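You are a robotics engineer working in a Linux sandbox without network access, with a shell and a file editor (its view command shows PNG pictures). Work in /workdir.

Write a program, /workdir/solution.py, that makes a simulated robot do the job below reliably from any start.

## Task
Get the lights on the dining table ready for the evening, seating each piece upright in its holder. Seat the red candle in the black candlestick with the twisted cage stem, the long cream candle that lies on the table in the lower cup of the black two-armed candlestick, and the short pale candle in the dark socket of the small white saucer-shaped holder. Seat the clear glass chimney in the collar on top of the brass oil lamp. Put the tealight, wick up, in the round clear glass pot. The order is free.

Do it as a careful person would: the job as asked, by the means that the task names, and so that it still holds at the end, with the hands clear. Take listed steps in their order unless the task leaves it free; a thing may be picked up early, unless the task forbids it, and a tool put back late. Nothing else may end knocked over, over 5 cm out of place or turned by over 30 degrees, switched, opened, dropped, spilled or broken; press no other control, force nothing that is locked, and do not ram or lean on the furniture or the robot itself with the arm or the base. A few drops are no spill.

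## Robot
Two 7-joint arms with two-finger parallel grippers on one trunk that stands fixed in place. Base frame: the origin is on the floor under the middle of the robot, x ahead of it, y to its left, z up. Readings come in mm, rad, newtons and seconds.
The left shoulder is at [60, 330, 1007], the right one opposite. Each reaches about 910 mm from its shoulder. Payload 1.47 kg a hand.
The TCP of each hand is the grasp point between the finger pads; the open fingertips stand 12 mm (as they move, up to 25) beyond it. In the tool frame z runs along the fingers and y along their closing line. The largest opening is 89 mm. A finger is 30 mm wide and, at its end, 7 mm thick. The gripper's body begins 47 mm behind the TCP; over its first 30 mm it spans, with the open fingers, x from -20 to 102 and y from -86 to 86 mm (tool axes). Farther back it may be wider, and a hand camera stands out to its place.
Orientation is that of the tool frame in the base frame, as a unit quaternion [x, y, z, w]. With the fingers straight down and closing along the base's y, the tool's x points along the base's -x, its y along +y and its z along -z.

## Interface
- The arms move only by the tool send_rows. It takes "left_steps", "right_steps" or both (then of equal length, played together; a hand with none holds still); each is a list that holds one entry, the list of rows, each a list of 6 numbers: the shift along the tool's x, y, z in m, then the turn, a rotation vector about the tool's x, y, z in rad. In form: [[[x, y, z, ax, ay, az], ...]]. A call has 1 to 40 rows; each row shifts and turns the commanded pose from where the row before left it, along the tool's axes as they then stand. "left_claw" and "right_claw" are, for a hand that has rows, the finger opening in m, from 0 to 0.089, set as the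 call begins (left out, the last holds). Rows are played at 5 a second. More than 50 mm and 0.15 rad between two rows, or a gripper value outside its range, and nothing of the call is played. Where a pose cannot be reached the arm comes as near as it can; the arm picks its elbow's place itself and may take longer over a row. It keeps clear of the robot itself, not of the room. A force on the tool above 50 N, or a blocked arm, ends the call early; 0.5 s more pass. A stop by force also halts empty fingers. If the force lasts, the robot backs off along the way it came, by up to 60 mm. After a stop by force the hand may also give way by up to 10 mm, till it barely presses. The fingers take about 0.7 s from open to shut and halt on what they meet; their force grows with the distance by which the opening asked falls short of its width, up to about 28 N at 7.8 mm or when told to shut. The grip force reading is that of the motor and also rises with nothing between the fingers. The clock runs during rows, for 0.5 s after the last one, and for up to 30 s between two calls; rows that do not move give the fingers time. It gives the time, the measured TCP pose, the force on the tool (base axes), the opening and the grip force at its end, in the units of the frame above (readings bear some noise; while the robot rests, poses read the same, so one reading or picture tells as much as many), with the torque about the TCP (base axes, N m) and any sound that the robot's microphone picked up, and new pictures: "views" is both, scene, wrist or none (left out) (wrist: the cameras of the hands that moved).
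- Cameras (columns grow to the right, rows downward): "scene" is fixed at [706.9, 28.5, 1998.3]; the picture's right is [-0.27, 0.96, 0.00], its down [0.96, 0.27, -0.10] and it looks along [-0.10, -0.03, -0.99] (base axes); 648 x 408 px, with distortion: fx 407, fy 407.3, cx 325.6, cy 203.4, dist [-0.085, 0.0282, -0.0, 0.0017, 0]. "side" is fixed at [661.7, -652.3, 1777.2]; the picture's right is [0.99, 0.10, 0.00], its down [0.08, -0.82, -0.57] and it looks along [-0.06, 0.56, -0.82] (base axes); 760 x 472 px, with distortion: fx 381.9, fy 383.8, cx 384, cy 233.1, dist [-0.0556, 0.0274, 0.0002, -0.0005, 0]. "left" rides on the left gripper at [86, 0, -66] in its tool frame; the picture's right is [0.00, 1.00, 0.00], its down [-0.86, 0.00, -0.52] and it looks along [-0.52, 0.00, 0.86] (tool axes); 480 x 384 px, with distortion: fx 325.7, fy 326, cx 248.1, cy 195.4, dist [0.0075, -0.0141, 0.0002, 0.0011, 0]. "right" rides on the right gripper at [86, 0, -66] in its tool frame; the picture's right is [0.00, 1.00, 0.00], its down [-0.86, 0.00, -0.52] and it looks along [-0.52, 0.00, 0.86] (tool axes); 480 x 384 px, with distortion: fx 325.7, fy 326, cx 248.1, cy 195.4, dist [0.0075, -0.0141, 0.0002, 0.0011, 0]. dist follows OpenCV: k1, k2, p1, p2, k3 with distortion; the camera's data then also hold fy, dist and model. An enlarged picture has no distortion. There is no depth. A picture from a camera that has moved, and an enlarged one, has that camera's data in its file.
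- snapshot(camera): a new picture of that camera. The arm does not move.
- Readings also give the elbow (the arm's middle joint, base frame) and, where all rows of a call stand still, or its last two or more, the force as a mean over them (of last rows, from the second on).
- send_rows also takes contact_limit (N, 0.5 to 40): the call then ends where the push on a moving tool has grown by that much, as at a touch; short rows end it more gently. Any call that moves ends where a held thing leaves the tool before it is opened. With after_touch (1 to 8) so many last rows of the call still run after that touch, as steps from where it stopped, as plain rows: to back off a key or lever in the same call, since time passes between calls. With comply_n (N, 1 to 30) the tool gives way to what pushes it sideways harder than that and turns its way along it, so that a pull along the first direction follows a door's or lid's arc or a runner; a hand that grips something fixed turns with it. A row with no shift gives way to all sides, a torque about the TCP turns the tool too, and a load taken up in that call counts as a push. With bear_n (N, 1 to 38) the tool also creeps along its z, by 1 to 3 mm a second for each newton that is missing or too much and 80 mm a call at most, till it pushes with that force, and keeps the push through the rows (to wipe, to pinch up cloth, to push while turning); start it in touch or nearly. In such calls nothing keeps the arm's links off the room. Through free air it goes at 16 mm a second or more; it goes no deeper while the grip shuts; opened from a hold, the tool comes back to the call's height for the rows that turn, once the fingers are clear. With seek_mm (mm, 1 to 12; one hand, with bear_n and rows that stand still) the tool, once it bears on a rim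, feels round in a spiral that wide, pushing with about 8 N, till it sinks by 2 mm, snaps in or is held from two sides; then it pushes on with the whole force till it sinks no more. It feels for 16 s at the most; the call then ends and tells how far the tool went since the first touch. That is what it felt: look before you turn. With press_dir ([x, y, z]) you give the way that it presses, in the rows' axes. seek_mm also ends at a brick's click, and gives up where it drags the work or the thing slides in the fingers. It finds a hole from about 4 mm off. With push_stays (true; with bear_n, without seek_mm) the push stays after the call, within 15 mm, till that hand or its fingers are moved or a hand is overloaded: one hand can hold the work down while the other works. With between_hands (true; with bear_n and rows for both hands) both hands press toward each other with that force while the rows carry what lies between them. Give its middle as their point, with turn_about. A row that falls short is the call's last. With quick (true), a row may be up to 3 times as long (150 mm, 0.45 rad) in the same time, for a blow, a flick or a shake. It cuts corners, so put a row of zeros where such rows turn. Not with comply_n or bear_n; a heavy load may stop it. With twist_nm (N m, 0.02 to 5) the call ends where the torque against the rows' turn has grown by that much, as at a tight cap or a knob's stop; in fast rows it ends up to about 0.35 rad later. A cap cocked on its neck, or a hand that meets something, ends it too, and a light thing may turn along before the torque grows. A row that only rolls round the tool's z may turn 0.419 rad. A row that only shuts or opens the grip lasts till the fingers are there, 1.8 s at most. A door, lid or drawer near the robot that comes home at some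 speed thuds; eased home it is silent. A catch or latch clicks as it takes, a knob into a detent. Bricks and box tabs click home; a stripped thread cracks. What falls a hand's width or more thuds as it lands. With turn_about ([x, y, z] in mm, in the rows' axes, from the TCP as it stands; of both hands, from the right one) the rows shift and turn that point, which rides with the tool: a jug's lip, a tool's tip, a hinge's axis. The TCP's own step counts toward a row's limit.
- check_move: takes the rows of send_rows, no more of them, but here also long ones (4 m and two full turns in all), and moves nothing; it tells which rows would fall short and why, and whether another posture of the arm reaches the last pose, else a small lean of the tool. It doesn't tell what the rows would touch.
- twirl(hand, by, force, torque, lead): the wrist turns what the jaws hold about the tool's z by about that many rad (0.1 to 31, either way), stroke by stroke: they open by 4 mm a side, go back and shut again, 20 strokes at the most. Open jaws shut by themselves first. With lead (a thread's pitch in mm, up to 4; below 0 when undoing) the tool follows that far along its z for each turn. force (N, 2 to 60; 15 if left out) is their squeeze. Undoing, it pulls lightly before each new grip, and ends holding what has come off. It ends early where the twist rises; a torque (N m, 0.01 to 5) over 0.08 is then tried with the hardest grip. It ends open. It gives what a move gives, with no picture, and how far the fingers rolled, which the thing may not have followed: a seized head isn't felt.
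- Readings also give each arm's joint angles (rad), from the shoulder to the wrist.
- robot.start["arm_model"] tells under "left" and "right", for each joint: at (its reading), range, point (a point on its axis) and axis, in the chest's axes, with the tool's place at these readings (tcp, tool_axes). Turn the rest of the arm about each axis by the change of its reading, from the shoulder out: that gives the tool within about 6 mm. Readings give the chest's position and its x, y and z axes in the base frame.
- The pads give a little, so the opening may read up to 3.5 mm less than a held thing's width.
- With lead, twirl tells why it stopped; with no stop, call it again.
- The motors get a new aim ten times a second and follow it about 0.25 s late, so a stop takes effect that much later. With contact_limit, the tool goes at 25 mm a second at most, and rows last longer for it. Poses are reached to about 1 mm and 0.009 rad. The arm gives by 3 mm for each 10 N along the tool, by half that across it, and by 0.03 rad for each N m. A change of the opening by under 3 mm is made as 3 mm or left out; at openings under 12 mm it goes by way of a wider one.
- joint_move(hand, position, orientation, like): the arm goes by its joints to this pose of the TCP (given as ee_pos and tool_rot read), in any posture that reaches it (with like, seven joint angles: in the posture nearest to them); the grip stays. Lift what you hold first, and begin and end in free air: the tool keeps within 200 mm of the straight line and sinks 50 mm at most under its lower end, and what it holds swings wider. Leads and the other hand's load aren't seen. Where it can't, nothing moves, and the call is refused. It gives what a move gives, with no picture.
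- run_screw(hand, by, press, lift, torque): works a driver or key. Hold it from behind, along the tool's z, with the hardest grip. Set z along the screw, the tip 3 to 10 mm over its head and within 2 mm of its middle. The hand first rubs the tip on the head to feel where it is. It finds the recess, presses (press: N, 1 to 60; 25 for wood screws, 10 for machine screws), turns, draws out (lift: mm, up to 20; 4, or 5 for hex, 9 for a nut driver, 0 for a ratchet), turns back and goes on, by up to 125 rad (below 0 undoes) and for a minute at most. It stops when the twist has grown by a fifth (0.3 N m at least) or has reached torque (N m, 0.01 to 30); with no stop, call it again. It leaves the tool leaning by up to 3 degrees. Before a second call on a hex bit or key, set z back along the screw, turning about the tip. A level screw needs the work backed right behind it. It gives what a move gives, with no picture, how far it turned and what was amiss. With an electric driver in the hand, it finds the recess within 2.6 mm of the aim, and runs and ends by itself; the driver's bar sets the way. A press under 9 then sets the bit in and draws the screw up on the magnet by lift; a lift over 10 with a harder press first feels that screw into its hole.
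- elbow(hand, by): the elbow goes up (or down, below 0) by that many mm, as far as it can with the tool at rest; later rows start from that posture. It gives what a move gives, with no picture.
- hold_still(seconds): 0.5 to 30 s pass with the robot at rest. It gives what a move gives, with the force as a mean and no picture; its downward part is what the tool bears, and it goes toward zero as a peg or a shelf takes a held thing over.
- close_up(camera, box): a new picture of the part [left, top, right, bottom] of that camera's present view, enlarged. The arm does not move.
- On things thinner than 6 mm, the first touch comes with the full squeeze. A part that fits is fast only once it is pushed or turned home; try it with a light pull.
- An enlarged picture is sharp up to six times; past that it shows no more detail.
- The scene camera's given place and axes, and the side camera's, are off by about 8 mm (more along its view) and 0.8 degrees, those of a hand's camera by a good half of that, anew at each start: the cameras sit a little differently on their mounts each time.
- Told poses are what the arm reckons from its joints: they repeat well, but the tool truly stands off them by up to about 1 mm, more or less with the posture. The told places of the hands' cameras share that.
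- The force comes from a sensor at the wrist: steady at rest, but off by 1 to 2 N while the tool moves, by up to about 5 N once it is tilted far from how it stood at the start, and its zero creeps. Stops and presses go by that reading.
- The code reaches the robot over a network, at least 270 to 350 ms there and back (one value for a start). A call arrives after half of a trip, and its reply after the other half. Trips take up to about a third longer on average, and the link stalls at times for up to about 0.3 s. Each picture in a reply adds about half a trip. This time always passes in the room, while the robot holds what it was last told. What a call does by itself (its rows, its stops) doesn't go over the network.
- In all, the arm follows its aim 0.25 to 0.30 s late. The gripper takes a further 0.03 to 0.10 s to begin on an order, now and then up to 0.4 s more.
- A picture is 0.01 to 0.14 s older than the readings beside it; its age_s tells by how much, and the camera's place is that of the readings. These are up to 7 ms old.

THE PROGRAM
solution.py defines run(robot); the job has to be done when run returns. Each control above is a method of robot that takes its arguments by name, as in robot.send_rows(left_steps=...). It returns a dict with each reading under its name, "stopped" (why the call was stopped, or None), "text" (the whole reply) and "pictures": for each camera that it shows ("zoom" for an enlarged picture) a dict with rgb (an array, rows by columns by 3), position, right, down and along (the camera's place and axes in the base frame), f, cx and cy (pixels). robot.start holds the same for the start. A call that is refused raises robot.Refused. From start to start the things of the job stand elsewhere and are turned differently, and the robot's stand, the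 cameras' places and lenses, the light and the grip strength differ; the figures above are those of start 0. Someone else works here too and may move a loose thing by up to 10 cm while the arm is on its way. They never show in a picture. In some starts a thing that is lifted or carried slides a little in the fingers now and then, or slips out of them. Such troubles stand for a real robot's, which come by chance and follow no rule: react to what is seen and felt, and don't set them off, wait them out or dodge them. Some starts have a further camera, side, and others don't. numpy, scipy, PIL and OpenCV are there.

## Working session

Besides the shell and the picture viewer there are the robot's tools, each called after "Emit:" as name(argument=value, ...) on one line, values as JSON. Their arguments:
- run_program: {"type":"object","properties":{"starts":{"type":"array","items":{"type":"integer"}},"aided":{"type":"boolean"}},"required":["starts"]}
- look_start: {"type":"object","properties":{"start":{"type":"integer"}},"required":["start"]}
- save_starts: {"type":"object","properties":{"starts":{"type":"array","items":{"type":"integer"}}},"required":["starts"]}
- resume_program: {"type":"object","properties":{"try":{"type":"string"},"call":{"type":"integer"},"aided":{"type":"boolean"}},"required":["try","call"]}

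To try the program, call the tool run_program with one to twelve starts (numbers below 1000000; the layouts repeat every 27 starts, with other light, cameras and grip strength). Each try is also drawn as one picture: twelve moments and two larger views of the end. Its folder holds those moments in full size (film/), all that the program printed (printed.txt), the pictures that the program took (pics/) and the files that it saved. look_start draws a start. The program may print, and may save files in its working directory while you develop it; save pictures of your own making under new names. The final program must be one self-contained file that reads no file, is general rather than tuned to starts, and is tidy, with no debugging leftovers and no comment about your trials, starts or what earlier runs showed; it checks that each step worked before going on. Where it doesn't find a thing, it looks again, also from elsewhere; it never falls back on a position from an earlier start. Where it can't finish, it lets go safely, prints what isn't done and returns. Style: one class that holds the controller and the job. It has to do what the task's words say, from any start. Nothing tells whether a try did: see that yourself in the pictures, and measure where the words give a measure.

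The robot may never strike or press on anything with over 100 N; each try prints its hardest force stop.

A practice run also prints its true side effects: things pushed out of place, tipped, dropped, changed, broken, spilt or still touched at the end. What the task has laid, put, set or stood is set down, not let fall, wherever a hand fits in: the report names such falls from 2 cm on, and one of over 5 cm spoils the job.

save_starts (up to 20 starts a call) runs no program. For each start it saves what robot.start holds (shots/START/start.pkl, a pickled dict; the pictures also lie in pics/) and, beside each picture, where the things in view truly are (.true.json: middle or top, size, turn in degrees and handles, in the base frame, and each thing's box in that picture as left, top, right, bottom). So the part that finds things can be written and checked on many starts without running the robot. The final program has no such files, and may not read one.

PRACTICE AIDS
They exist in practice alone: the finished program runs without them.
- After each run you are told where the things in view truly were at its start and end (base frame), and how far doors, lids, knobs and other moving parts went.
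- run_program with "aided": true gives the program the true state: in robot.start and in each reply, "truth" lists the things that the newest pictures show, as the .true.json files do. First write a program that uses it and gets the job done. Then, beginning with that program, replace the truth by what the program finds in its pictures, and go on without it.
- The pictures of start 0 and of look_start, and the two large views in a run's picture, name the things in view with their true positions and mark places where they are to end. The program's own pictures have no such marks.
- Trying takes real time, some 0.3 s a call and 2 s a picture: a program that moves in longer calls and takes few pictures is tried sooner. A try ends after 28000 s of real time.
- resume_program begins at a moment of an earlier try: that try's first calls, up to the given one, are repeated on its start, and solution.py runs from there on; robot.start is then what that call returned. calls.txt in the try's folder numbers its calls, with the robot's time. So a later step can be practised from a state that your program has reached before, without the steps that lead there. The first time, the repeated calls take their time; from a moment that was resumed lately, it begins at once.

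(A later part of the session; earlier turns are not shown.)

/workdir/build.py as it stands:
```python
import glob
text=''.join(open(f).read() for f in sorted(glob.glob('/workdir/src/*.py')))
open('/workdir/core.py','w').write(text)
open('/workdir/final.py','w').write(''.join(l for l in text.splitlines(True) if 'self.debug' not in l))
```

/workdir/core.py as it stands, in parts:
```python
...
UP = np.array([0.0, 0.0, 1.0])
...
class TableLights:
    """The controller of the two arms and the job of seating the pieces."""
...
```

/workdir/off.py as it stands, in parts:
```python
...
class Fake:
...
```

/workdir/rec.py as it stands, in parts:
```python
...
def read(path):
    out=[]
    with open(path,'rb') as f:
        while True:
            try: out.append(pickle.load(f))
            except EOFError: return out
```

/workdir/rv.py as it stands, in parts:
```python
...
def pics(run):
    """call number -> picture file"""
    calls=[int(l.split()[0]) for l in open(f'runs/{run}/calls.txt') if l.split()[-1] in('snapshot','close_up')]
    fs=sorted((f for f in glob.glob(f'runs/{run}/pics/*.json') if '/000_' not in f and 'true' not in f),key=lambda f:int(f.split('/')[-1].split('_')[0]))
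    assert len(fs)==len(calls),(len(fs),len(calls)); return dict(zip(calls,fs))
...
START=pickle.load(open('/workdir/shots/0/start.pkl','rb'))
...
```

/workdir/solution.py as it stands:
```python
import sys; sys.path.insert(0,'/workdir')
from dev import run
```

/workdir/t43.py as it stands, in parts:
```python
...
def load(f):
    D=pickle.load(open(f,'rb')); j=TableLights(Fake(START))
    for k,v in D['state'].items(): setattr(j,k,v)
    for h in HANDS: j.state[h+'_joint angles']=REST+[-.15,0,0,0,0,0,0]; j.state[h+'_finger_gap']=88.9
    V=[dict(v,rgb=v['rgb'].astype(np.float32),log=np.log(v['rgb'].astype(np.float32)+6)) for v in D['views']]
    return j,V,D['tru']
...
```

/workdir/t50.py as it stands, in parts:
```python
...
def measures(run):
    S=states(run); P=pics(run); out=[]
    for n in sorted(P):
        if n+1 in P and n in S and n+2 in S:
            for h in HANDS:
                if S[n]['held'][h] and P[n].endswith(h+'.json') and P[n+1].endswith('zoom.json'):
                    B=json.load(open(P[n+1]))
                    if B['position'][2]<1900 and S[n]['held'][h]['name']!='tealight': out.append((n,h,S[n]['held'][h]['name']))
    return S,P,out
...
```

View /workdir/runs/053_start143/film.png

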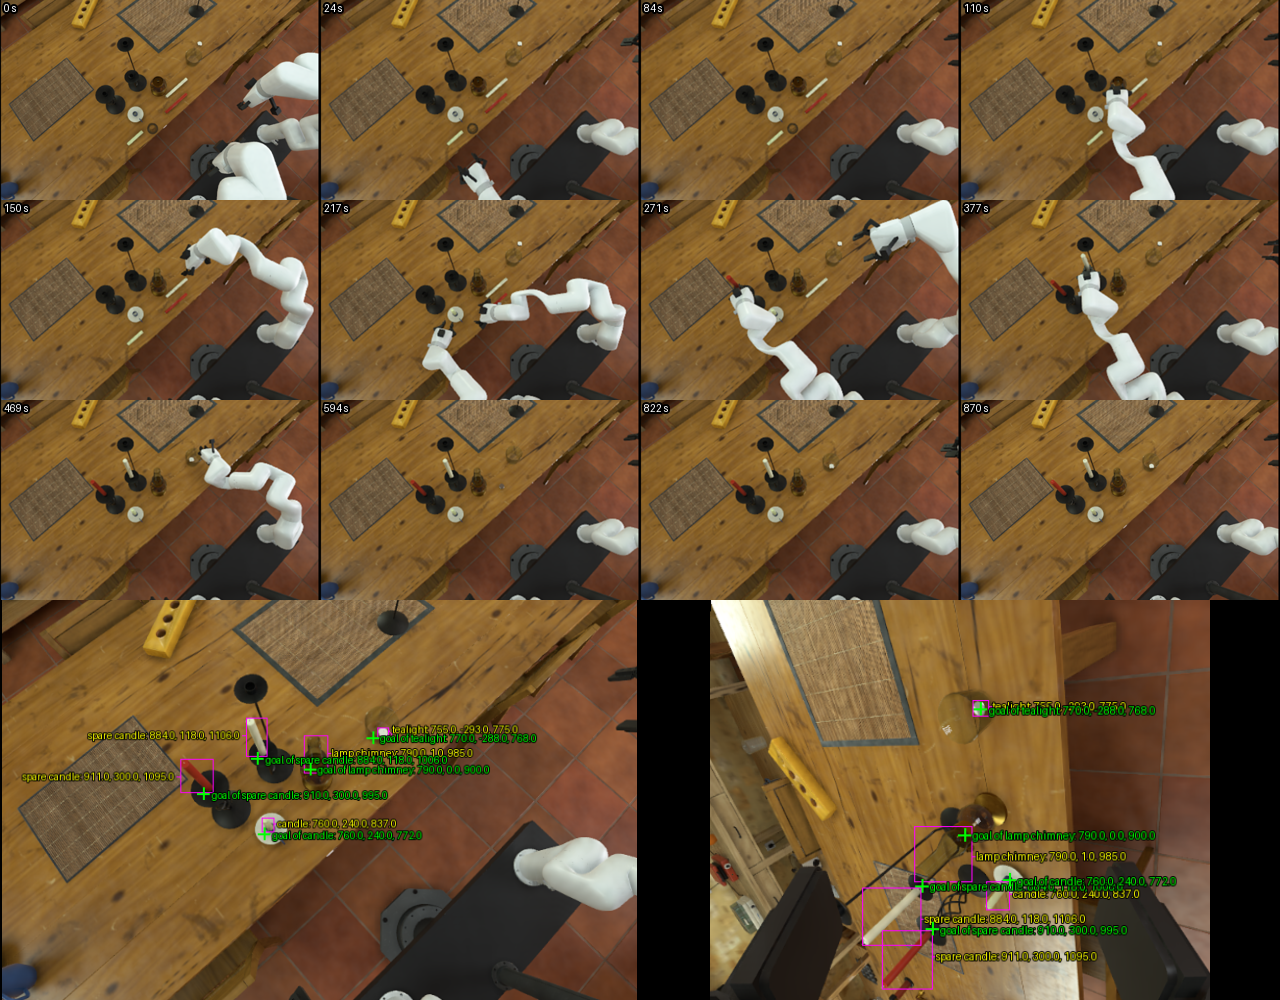

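```bash
cd /workdir && python3 build.py && cp final.py solution.py && cp final.py solution_v53.py && rm -rf src_v53 && cp -r src src_v53 && awk 'length>120' solution.py | wc -l; grep -n "debug\|open(\|truth\|pickle\|import " solution.py; python3 -m pyflakes solution.py 2>&1 | head; python3 -c "import solution"; wc -l solution.py
```

```text
0
6:from contextlib import suppress
7:from itertools import product, takewhile
9:import cv2
10:import numpy as np
11:from scipy.optimize import least_squares
12:from scipy.sparse.csgraph import dijkstra
13:from scipy.spatial.transform import Rotation
python3.13: No module named pyflakes
1781 solution.py
```

Emit:
run_program(starts=[166,167,168,169,170,171])

```text
start 166: the program ran to its end; ended at 443 s after 223 calls; force stops 0; side effects: none; picture: runs/054_start166/film.png
truly, at the start (base frame, mm): spare candle middle [580.0, -20.0, 770.0], turned 180.0 degrees; twisted candlestick socket top [860.0, 300.0, 995.0], turned 180.0 degrees; spare candle middle [660.0, -100.0, 770.0], turned 180.0 degrees; twin candlestick low socket top [834.0, 118.0, 1006.0], turned 180.0 degrees; candle middle [590.0, 345.0, 770.0], turned 180.0 degrees; chamberstick socket top [710.0, 240.0, 772.0], turned 120.0 degrees; lamp chimney middle [643.0, 62.0, 845.0], turned 90.0 degrees; lamp gallery top [740.0, 0.0, 900.0], turned 180.0 degrees; tealight middle [809.0, -423.0, 767.0], turned 21.0 degrees; glass pot top [818.0, -257.0, 768.0], turned -10.0 degrees
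truly, at the end (base frame, mm): spare candle middle [860.0, 300.0, 1095.0], turned 71.0 degrees; twisted candlestick socket top [860.0, 300.0, 995.0], turned 180.0 degrees; spare candle middle [834.0, 118.0, 1106.0], turned 59.0 degrees; twin candlestick low socket top [834.0, 118.0, 1006.0], turned 180.0 degrees; candle middle [710.0, 240.0, 837.0], turned 34.0 degrees; lamp chimney middle [741.0, 0.0, 985.0], turned 123.0 degrees; lamp gallery top [740.0, 0.0, 900.0], turned 180.0 degrees; tealight middle [825.0, -257.0, 775.0], turned 27.0 degrees; glass pot top [818.0, -259.0, 768.0], turned -10.0 degrees
truly, parts that move: lamp wick wheel turns from 0 (shut) to 90 (open) degrees: 0 at the start, 0 to 0 on the way, 0 at the end
All five pieces are seated.

start 167: the program ran to its end; ended at 466 s after 225 calls; force stops 0; side effects: none; picture: runs/054_start167/film.png
truly, at the start (base frame, mm): spare candle middle [580.0, -20.0, 770.0], turned -180.0 degrees; twisted candlestick socket top [860.0, 300.0, 995.0], turned -180.0 degrees; spare candle middle [660.0, -100.0, 770.0], turned -180.0 degrees; twin candlestick low socket top [834.0, 118.0, 1006.0], turned 180.0 degrees; candle middle [590.0, 345.0, 770.0], turned -180.0 degrees; chamberstick socket top [710.0, 240.0, 772.0], turned 120.0 degrees; lamp chimney middle [557.0, 147.0, 845.0], turned -148.0 degrees; lamp gallery top [740.0, 0.0, 900.0], turned 180.0 degrees; tealight middle [715.0, -338.0, 767.0], turned 68.0 degrees; glass pot top [860.0, -372.0, 768.0], turned 170.0 degrees
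truly, at the end (base frame, mm): spare candle middle [860.0, 300.0, 1095.0], turned 68.0 degrees; twisted candlestick socket top [860.0, 300.0, 995.0], turned 180.0 degrees; spare candle middle [834.0, 118.0, 1106.0], turned 53.0 degrees; twin candlestick low socket top [834.0, 118.0, 1006.0], turned -180.0 degrees; candle middle [710.0, 240.0, 837.0], turned 29.0 degrees; chamberstick socket top [710.0, 240.0, 772.0], turned 120.0 degrees; lamp chimney middle [740.0, 1.0, 985.0], turned -99.0 degrees; lamp gallery top [740.0, 0.0, 900.0], turned -180.0 degrees; tealight middle [869.0, -373.0, 775.0], turned 65.0 degrees; glass pot top [860.0, -373.0, 768.0], turned 171.0 degrees
truly, parts that move: lamp wick wheel turns from 0 (shut) to 90 (open) degrees: 0 at the start, 0 to 0 on the way, 0 at the end
All five pieces are seated.

start 168: the program ran to its end; ended at 463 s after 223 calls; force stops 0; side effects: none; picture: runs/054_start168/film.png
truly, at the start (base frame, mm): spare candle middle [580.0, -20.0, 770.0], turned -180.0 degrees; twisted candlestick socket top [860.0, 300.0, 995.0], turned -180.0 degrees; spare candle middle [660.0, -100.0, 770.0], turned -180.0 degrees; twin candlestick low socket top [834.0, 118.0, 1006.0], turned 180.0 degrees; candle middle [590.0, 345.0, 770.0], turned -180.0 degrees; chamberstick socket top [710.0, 240.0, 772.0], turned 120.0 degrees; lamp chimney middle [586.0, 230.0, 845.0], turned -172.0 degrees; lamp gallery top [740.0, 0.0, 900.0], turned 180.0 degrees; tealight middle [811.0, -431.0, 767.0], turned -86.0 degrees; glass pot top [793.0, -188.0, 768.0], turned -69.0 degrees
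truly, at the end (base frame, mm): spare candle middle [860.0, 300.0, 1095.0], turned 72.0 degrees; twisted candlestick socket top [860.0, 300.0, 995.0], turned 180.0 degrees; spare candle middle [833.0, 118.0, 1106.0], turned 59.0 degrees; twin candlestick low socket top [834.0, 118.0, 1006.0], turned -180.0 degrees; candle middle [710.0, 239.0, 837.0], turned 34.0 degrees; chamberstick socket top [710.0, 240.0, 772.0], turned 120.0 degrees; lamp chimney middle [741.0, 1.0, 985.0], turned -133.0 degrees; lamp gallery top [740.0, 0.0, 900.0], turned 180.0 degrees; tealight middle [801.0, -187.0, 775.0], turned -62.0 degrees; glass pot top [793.0, -189.0, 768.0], turned -69.0 degrees
truly, parts that move: lamp wick wheel turns from 0 (shut) to 90 (open) degrees: 0 at the start, 0 to 0 on the way, 0 at the end
All five pieces are seated.

start 169: the program ran to its end; ended at 450 s after 226 calls; force stops 0; side effects: none; picture: runs/054_start169/film.png
truly, at the start (base frame, mm): spare candle middle [580.0, -20.0, 770.0], turned -180.0 degrees; twisted candlestick socket top [860.0, 300.0, 995.0], turned -180.0 degrees; spare candle middle [660.0, -100.0, 770.0], turned -180.0 degrees; twin candlestick low socket top [834.0, 118.0, 1006.0], turned 180.0 degrees; candle middle [590.0, 345.0, 770.0], turned -180.0 degrees; chamberstick socket top [710.0, 240.0, 772.0], turned 120.0 degrees; lamp chimney middle [740.0, 109.0, 845.0], turned -112.0 degrees; lamp gallery top [740.0, 0.0, 900.0], turned 180.0 degrees; tealight middle [788.0, -402.0, 767.0], turned 122.0 degrees; glass pot top [895.0, -338.0, 768.0], turned 95.0 degrees
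truly, at the end (base frame, mm): spare candle middle [860.0, 300.0, 1095.0], turned 72.0 degrees; twisted candlestick socket top [860.0, 300.0, 995.0], turned -180.0 degrees; spare candle middle [833.0, 118.0, 1106.0], turned 58.0 degrees; twin candlestick low socket top [834.0, 118.0, 1006.0], turned -180.0 degrees; candle middle [710.0, 239.0, 837.0], turned 23.0 degrees; chamberstick socket top [710.0, 240.0, 772.0], turned 120.0 degrees; lamp chimney middle [740.0, 0.0, 985.0], turned -91.0 degrees; lamp gallery top [740.0, 0.0, 900.0], turned 180.0 degrees; tealight middle [906.0, -335.0, 775.0], turned 135.0 degrees; glass pot top [895.0, -338.0, 768.0], turned 95.0 degrees
truly, parts that move: lamp wick wheel turns from 0 (shut) to 90 (open) degrees: 0 at the start, 0 to 0 on the way, 0 at the end
All five pieces are seated.

start 170: the program ran to its end; ended at 467 s after 230 calls; force stops 0; side effects: none; picture: runs/054_start170/film.png
truly, at the start (base frame, mm): spare candle middle [630.0, -20.0, 770.0], turned -180.0 degrees; twisted candlestick socket top [910.0, 300.0, 995.0], turned -180.0 degrees; spare candle middle [710.0, -100.0, 770.0], turned -180.0 degrees; twin candlestick low socket top [884.0, 118.0, 1006.0], turned 180.0 degrees; candle middle [640.0, 345.0, 770.0], turned -180.0 degrees; chamberstick socket top [760.0, 240.0, 772.0], turned 120.0 degrees; lamp chimney middle [604.0, 219.0, 845.0], turned -58.0 degrees; lamp gallery top [790.0, 0.0, 900.0], turned 180.0 degrees; tealight middle [850.0, -480.0, 767.0], turned 153.0 degrees; glass pot top [784.0, -331.0, 768.0], turned 55.0 degrees
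truly, at the end (base frame, mm): spare candle middle [909.0, 300.0, 1095.0], turned 80.0 degrees; twisted candlestick socket top [910.0, 300.0, 995.0], turned -180.0 degrees; spare candle middle [884.0, 117.0, 1106.0], turned 60.0 degrees; twin candlestick low socket top [884.0, 118.0, 1006.0], turned 180.0 degrees; candle middle [760.0, 239.0, 837.0], turned 34.0 degrees; chamberstick socket top [760.0, 240.0, 772.0], turned 120.0 degrees; lamp chimney middle [789.0, -1.0, 985.0], turned -22.0 degrees; lamp gallery top [790.0, 0.0, 900.0], turned 180.0 degrees; tealight middle [794.0, -333.0, 775.0], turned 170.0 degrees; glass pot top [784.0, -332.0, 768.0], turned 54.0 degrees
truly, parts that move: lamp wick wheel turns from 0 (shut) to 90 (open) degrees: 0 at the start, 0 to 0 on the way, 0 at the end
All five pieces are seated.

start 171: the program ran to its end; ended at 479 s after 228 calls; force stops 0; side effects: none; picture: runs/054_start171/film.png
truly, at the start (base frame, mm): spare candle middle [580.0, -70.0, 770.0], turned -180.0 degrees; twisted candlestick socket top [860.0, 250.0, 995.0], turned -180.0 degrees; spare candle middle [660.0, -150.0, 770.0], turned -180.0 degrees; twin candlestick low socket top [834.0, 68.0, 1006.0], turned 180.0 degrees; candle middle [590.0, 295.0, 770.0], turned -180.0 degrees; chamberstick socket top [710.0, 190.0, 772.0], turned 120.0 degrees; lamp chimney middle [660.0, 60.0, 845.0], turned 85.0 degrees; lamp gallery top [740.0, -50.0, 900.0], turned 180.0 degrees; tealight middle [646.0, -418.0, 767.0], turned 133.0 degrees; glass pot top [644.0, -317.0, 768.0], turned -178.0 degrees
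truly, at the end (base frame, mm): spare candle middle [861.0, 249.0, 1095.0], turned 67.0 degrees; twisted candlestick socket top [860.0, 250.0, 995.0], turned -180.0 degrees; spare candle middle [834.0, 67.0, 1106.0], turned 59.0 degrees; twin candlestick low socket top [834.0, 68.0, 1006.0], turned -180.0 degrees; candle middle [709.0, 191.0, 837.0], turned 30.0 degrees; chamberstick socket top [710.0, 190.0, 772.0], turned 120.0 degrees; lamp chimney middle [740.0, -50.0, 985.0], turned 113.0 degrees; lamp gallery top [740.0, -50.0, 900.0], turned -180.0 degrees; tealight middle [649.0, -311.0, 775.0], turned 82.0 degrees; glass pot top [643.0, -317.0, 768.0], turned -178.0 degrees
truly, parts that move: lamp wick wheel turns from 0 (shut) to 90 (open) degrees: 0 at the start, 0 to 0 on the way, 0 at the end
All five pieces are seated.
```

Emit:
run_program(starts=[172,173,174,175,176,231])

```text
start 172: the program ran to its end; ended at 502 s after 235 calls; force stops 0; side effects: none; picture: runs/055_start172/film.png
truly, at the start (base frame, mm): spare candle middle [630.0, 30.0, 770.0], turned 180.0 degrees; twisted candlestick socket top [910.0, 350.0, 995.0], turned 180.0 degrees; spare candle middle [710.0, -50.0, 770.0], turned 180.0 degrees; twin candlestick low socket top [884.0, 167.0, 1006.0], turned 180.0 degrees; candle middle [640.0, 395.0, 770.0], turned 180.0 degrees; chamberstick socket top [760.0, 290.0, 772.0], turned 120.0 degrees; lamp chimney middle [790.0, 163.0, 845.0], turned -112.0 degrees; lamp gallery top [790.0, 50.0, 900.0], turned 180.0 degrees; tealight middle [793.0, -136.0, 767.0], turned 41.0 degrees; glass pot top [887.0, -296.0, 768.0], turned 92.0 degrees
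truly, at the end (base frame, mm): spare candle middle [910.0, 350.0, 1095.0], turned 83.0 degrees; twisted candlestick socket top [910.0, 350.0, 995.0], turned 180.0 degrees; spare candle middle [884.0, 168.0, 1106.0], turned 58.0 degrees; twin candlestick low socket top [884.0, 167.0, 1006.0], turned 180.0 degrees; candle middle [760.0, 291.0, 837.0], turned 38.0 degrees; chamberstick socket top [760.0, 290.0, 772.0], turned 120.0 degrees; lamp chimney middle [791.0, 50.0, 985.0], turned -83.0 degrees; lamp gallery top [790.0, 50.0, 900.0], turned 180.0 degrees; tealight middle [893.0, -286.0, 775.0], turned 37.0 degrees; glass pot top [887.0, -296.0, 768.0], turned 92.0 degrees
truly, parts that move: lamp wick wheel turns from 0 (shut) to 90 (open) degrees: 0 at the start, 0 to 0 on the way, 0 at the end
All five pieces are seated.

start 173: the program ran to its end; ended at 465 s after 228 calls; force stops 0; side effects: none; picture: runs/055_start173/film.png
truly, at the start (base frame, mm): spare candle middle [580.0, 30.0, 770.0], turned 180.0 degrees; twisted candlestick socket top [860.0, 350.0, 995.0], turned 180.0 degrees; spare candle middle [660.0, -50.0, 770.0], turned 180.0 degrees; twin candlestick low socket top [834.0, 168.0, 1006.0], turned 180.0 degrees; candle middle [590.0, 395.0, 770.0], turned 180.0 degrees; chamberstick socket top [710.0, 290.0, 772.0], turned 120.0 degrees; lamp chimney middle [690.0, 152.0, 845.0], turned 59.0 degrees; lamp gallery top [740.0, 50.0, 900.0], turned 180.0 degrees; tealight middle [630.0, -227.0, 767.0], turned 77.0 degrees; glass pot top [871.0, -250.0, 768.0], turned 34.0 degrees
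truly, at the end (base frame, mm): spare candle middle [860.0, 349.0, 1095.0], turned 75.0 degrees; twisted candlestick socket top [860.0, 350.0, 995.0], turned 180.0 degrees; spare candle middle [834.0, 168.0, 1106.0], turned 62.0 degrees; twin candlestick low socket top [834.0, 168.0, 1006.0], turned 180.0 degrees; candle middle [711.0, 289.0, 837.0], turned 38.0 degrees; chamberstick socket top [710.0, 290.0, 772.0], turned 120.0 degrees; lamp chimney middle [740.0, 49.0, 985.0], turned 82.0 degrees; lamp gallery top [740.0, 50.0, 900.0], turned 180.0 degrees; tealight middle [879.0, -248.0, 775.0], turned 62.0 degrees; glass pot top [871.0, -250.0, 768.0], turned 34.0 degrees
truly, parts that move: lamp wick wheel turns from 0 (shut) to 90 (open) degrees: 0 at the start, 0 to 0 on the way, 0 at the end
All five pieces are seated.

start 174: the program ran to its end; ended at 441 s after 222 calls; force stops 0; side effects: none; picture: runs/055_start174/film.png
truly, at the start (base frame, mm): spare candle middle [580.0, 30.0, 770.0], turned 180.0 degrees; twisted candlestick socket top [860.0, 350.0, 995.0], turned 180.0 degrees; spare candle middle [660.0, -50.0, 770.0], turned 180.0 degrees; twin candlestick low socket top [834.0, 168.0, 1006.0], turned 180.0 degrees; candle middle [590.0, 395.0, 770.0], turned 180.0 degrees; chamberstick socket top [710.0, 290.0, 772.0], turned 120.0 degrees; lamp chimney middle [586.0, 183.0, 845.0], turned 135.0 degrees; lamp gallery top [740.0, 50.0, 900.0], turned 180.0 degrees; tealight middle [660.0, -299.0, 767.0], turned -120.0 degrees; glass pot top [833.0, -163.0, 768.0], turned 153.0 degrees
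truly, at the end (base frame, mm): spare candle middle [860.0, 351.0, 1095.0], turned 75.0 degrees; twisted candlestick socket top [860.0, 350.0, 995.0], turned 180.0 degrees; spare candle middle [835.0, 168.0, 1106.0], turned 63.0 degrees; twin candlestick low socket top [834.0, 168.0, 1006.0], turned 180.0 degrees; candle middle [709.0, 290.0, 837.0], turned 39.0 degrees; chamberstick socket top [710.0, 290.0, 772.0], turned 120.0 degrees; lamp chimney middle [742.0, 50.0, 985.0], turned 177.0 degrees; lamp gallery top [740.0, 50.0, 900.0], turned 180.0 degrees; tealight middle [842.0, -165.0, 775.0], turned -113.0 degrees; glass pot top [832.0, -162.0, 768.0], turned 152.0 degrees
truly, parts that move: lamp wick wheel turns from 0 (shut) to 90 (open) degrees: 0 at the start, 0 to 0 on the way, 0 at the end
All five pieces are seated.

start 175: the program ran to its end; ended at 451 s after 221 calls; force stops 0; side effects: none; picture: runs/055_start175/film.png
truly, at the start (base frame, mm): spare candle middle [580.0, -70.0, 770.0], turned 180.0 degrees; twisted candlestick socket top [860.0, 250.0, 995.0], turned 180.0 degrees; spare candle middle [660.0, -150.0, 770.0], turned 180.0 degrees; twin candlestick low socket top [834.0, 68.0, 1006.0], turned 180.0 degrees; candle middle [590.0, 295.0, 770.0], turned 180.0 degrees; chamberstick socket top [710.0, 190.0, 772.0], turned 120.0 degrees; lamp chimney middle [544.0, 87.0, 845.0], turned 76.0 degrees; lamp gallery top [740.0, -50.0, 900.0], turned 180.0 degrees; tealight middle [606.0, -479.0, 767.0], turned -97.0 degrees; glass pot top [871.0, -384.0, 768.0], turned -153.0 degrees
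truly, at the end (base frame, mm): spare candle middle [860.0, 250.0, 1095.0], turned 63.0 degrees; twisted candlestick socket top [860.0, 250.0, 995.0], turned 180.0 degrees; spare candle middle [835.0, 68.0, 1106.0], turned 56.0 degrees; twin candlestick low socket top [834.0, 68.0, 1006.0], turned 180.0 degrees; candle middle [710.0, 188.0, 837.0], turned 35.0 degrees; chamberstick socket top [710.0, 190.0, 772.0], turned 120.0 degrees; lamp chimney middle [739.0, -49.0, 985.0], turned 28.0 degrees; lamp gallery top [740.0, -50.0, 900.0], turned 180.0 degrees; tealight middle [879.0, -390.0, 775.0], turned -80.0 degrees; glass pot top [871.0, -384.0, 768.0], turned -153.0 degrees
truly, parts that move: lamp wick wheel turns from 0 (shut) to 90 (open) degrees: 0 at the start, 0 to 0 on the way, 0 at the end
All five pieces are seated.

start 176: the program ran to its end; ended at 460 s after 225 calls; force stops 0; side effects: none; picture: runs/055_start176/film.png
truly, at the start (base frame, mm): spare candle middle [580.0, -20.0, 770.0], turned 180.0 degrees; twisted candlestick socket top [860.0, 300.0, 995.0], turned 180.0 degrees; spare candle middle [660.0, -100.0, 770.0], turned 180.0 degrees; twin candlestick low socket top [834.0, 118.0, 1006.0], turned 180.0 degrees; candle middle [590.0, 345.0, 770.0], turned 180.0 degrees; chamberstick socket top [710.0, 240.0, 772.0], turned 120.0 degrees; lamp chimney middle [553.0, 188.0, 845.0], turned -108.0 degrees; lamp gallery top [740.0, 0.0, 900.0], turned 180.0 degrees; tealight middle [897.0, -369.0, 767.0], turned 106.0 degrees; glass pot top [820.0, -144.0, 768.0], turned 112.0 degrees
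truly, at the end (base frame, mm): spare candle middle [860.0, 300.0, 1095.0], turned 59.0 degrees; twisted candlestick socket top [860.0, 300.0, 995.0], turned 180.0 degrees; spare candle middle [833.0, 118.0, 1106.0], turned 72.0 degrees; twin candlestick low socket top [834.0, 118.0, 1006.0], turned 180.0 degrees; candle middle [710.0, 239.0, 837.0], turned 34.0 degrees; chamberstick socket top [710.0, 240.0, 772.0], turned 120.0 degrees; lamp chimney middle [740.0, 0.0, 985.0], turned -60.0 degrees; lamp gallery top [740.0, 0.0, 900.0], turned 180.0 degrees; tealight middle [831.0, -150.0, 775.0], turned 121.0 degrees; glass pot top [820.0, -144.0, 768.0], turned 112.0 degrees
truly, parts that move: lamp wick wheel turns from 0 (shut) to 90 (open) degrees: 0 at the start, 0 to 0 on the way, 0 at the end
All five pieces are seated.

start 231: the program ran to its end; ended at 500 s after 247 calls; force stops 0; side effects: none; picture: runs/055_start231/film.png
truly, at the start (base frame, mm): spare candle middle [580.0, -120.0, 770.0], turned 180.0 degrees; twisted candlestick socket top [860.0, 200.0, 995.0], turned 180.0 degrees; spare candle middle [660.0, -200.0, 770.0], turned 180.0 degrees; twin candlestick low socket top [834.0, 18.0, 1006.0], turned 180.0 degrees; candle middle [590.0, 245.0, 770.0], turned 180.0 degrees; chamberstick socket top [710.0, 140.0, 772.0], turned 120.0 degrees; lamp chimney middle [588.0, 71.0, 845.0], turned -171.0 degrees; lamp gallery top [740.0, -100.0, 900.0], turned 180.0 degrees; tealight middle [646.0, -440.0, 767.0], turned 7.0 degrees; glass pot top [947.0, -209.0, 768.0], turned -5.0 degrees
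truly, at the end (base frame, mm): spare candle middle [860.0, 199.0, 1095.0], turned 57.0 degrees; twisted candlestick socket top [860.0, 200.0, 995.0], turned 180.0 degrees; spare candle middle [833.0, 18.0, 1106.0], turned 106.0 degrees; twin candlestick low socket top [834.0, 18.0, 1006.0], turned 180.0 degrees; candle middle [710.0, 141.0, 837.0], turned 20.0 degrees; chamberstick socket top [710.0, 140.0, 772.0], turned 120.0 degrees; lamp chimney middle [741.0, -99.0, 985.0], turned 138.0 degrees; lamp gallery top [740.0, -100.0, 900.0], turned 180.0 degrees; tealight middle [924.0, -210.0, 775.0], turned 29.0 degrees; glass pot top [916.0, -212.0, 768.0], turned -5.0 degrees
truly, parts that move: lamp wick wheel turns from 0 (shut) to 90 (open) degrees: 0 at the start, 0 to 0 on the way, 0 at the end
All five pieces are seated.
```

```bash
cd /workdir && cat > t58.py <<'E'
from rv import *
import re
j=TableLights(Fake(START)); rows=[]
ENDS={166:((860,300),(834,118),(710,240),(825,-257)),167:((860,300),(834,118),(710,240),(869,-373)),168:((860,300),(834,118),(710,240),(801,-187)),169:((860,300),(834,118),(710,240),(906,-335)),
170:((910,300),(884,118),(760,240),(794,-333)),171:((860,250),(834,68),(710,190),(649,-311)),172:((910,350),(884,168),(760,290),(893,-286)),173:((860,350),(834,168),(710,290),(879,-248)),
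174:((860,350),(834,168),(710,290),(842,-165)),175:((860,250),(834,68),(710,190),(879,-390)),176:((860,300),(834,118),(710,240),(831,-150)),231:((860,200),(834,18),(710,140),(924,-210))}
cols=[]
for s,E in ENDS.items():
    run=glob.glob(f'runs/05[45]_start{s}')[0]
    fs=sorted((f for f in glob.glob(run+'/pics/*.json') if '/000_' not in f),key=lambda f:int(f.split('/')[-1].split('_')[0]))
    P=[json.load(open(f)) for f in fs]
    side=[k for k,p in enumerate(P) if fs[k].endswith('zoom.json') and p['position'][2]<1900]
    col=[]
    for xy,z in zip(E,(1195,1206,902,782)):
        pt=np.array([*xy,z],float); best=None
        for k in (range(len(P)) if z==782 else side):
            p=P[k]
            if p['position'][2]>1900: continue
            d=pt-p['position']; loc=np.array([d@p['right'],d@p['down'],d@p['along']])
            if loc[2]<50: continue
            u=loc[:2]/loc[2]*p['f']+[p['cx'],p['cy']]; im=cv2.imread(fs[k][:-4]+'png'); h,w=im.shape[:2]
            if z!=782:
                d2=pt-(z>1000)*100*UP-p['position']; c=np.array([d2@p['right'],d2@p['down']])/(d2@p['along'])*p['f']+[p['cx'],p['cy']]
                if abs(c[0]/w-.5)>.15: continue
            if 5<u[0]<w-5 and 5<u[1]<h-5: best=(im,u,p['f']/loc[2],p['down'][2]>0)
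        if best is None: col.append(np.zeros((120,120,3),np.uint8)); continue
        im,u,sc,flip=best; r=int(30*sc); c=cv2.getRectSubPix(im,(2*r,2*r),tuple(map(float,u))); c=cv2.resize(c,(120,120),interpolation=cv2.INTER_CUBIC)
        col.append(c[::-1,::-1].copy() if flip else c)
    cv2.putText(col[0],str(s),(2,14),0,.5,(0,255,0),2); cols.append(np.vstack(col))
cv2.imwrite('v/c.png',np.hstack(cols))
E
python3 t58.py; cat runs/05[45]_start*/printed.txt | sort | uniq -c; cmp solution.py solution_v53.py && echo same
```

```text
     12 All five pieces are seated.
same
```

View /workdir/v/c.png

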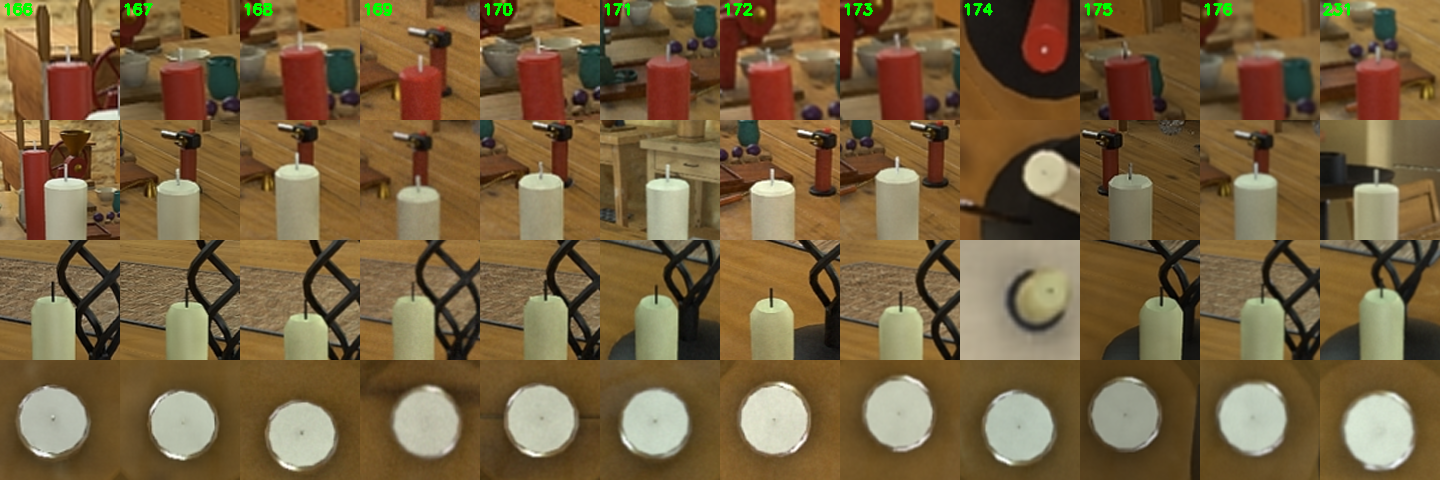

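View /workdir/runs/055_start231/film.png

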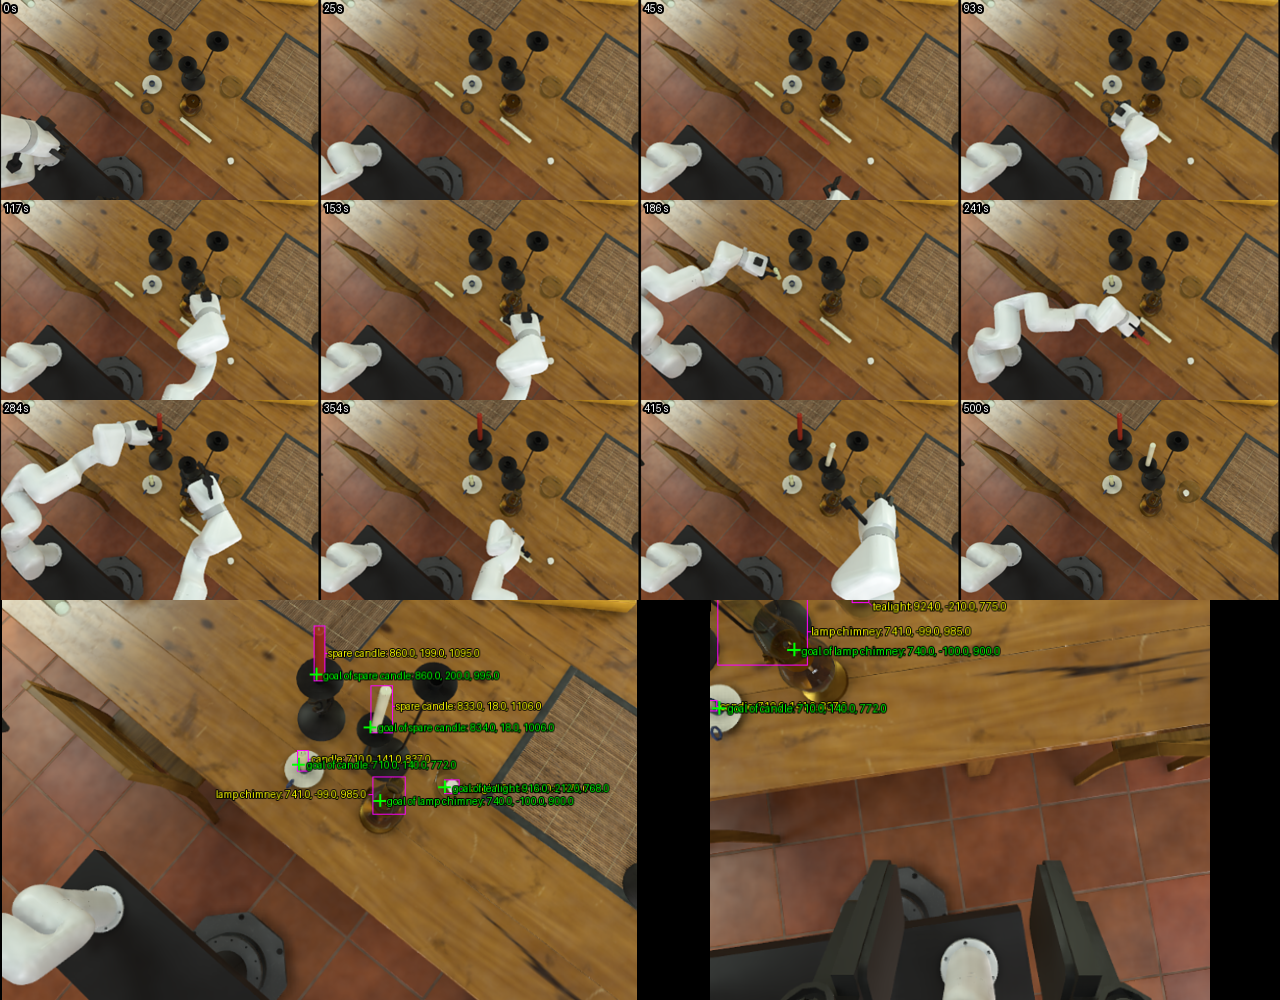

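```bash
cd /workdir && cmp solution.py final.py && grep -c "^class " solution.py; grep -n "print(" solution.py; grep -nE "#|\"\"\"" solution.py | grep -iE "trial|earlier run|start [0-9]|debug|todo|layout"; python3 - <<'E'
import ast,re
s=open('solution.py').read(); t=ast.parse(s)
names=[n.name for n in ast.walk(t) if isinstance(n,ast.FunctionDef)]+[x.id for n in t.body if isinstance(n,ast.Assign) for a in n.targets for x in ast.walk(a) if isinstance(x,ast.Name)]
print('unused:',[n for n in names if len(re.findall(r'\b'+n+r'\b',s))<2 and n!='__init__'])
E
```

```text
1
1750:            print("Setback:", trouble)
1777:        print("Not seated: " + ", ".join(left) if left else "All five pieces are seated.")
unused: []
```

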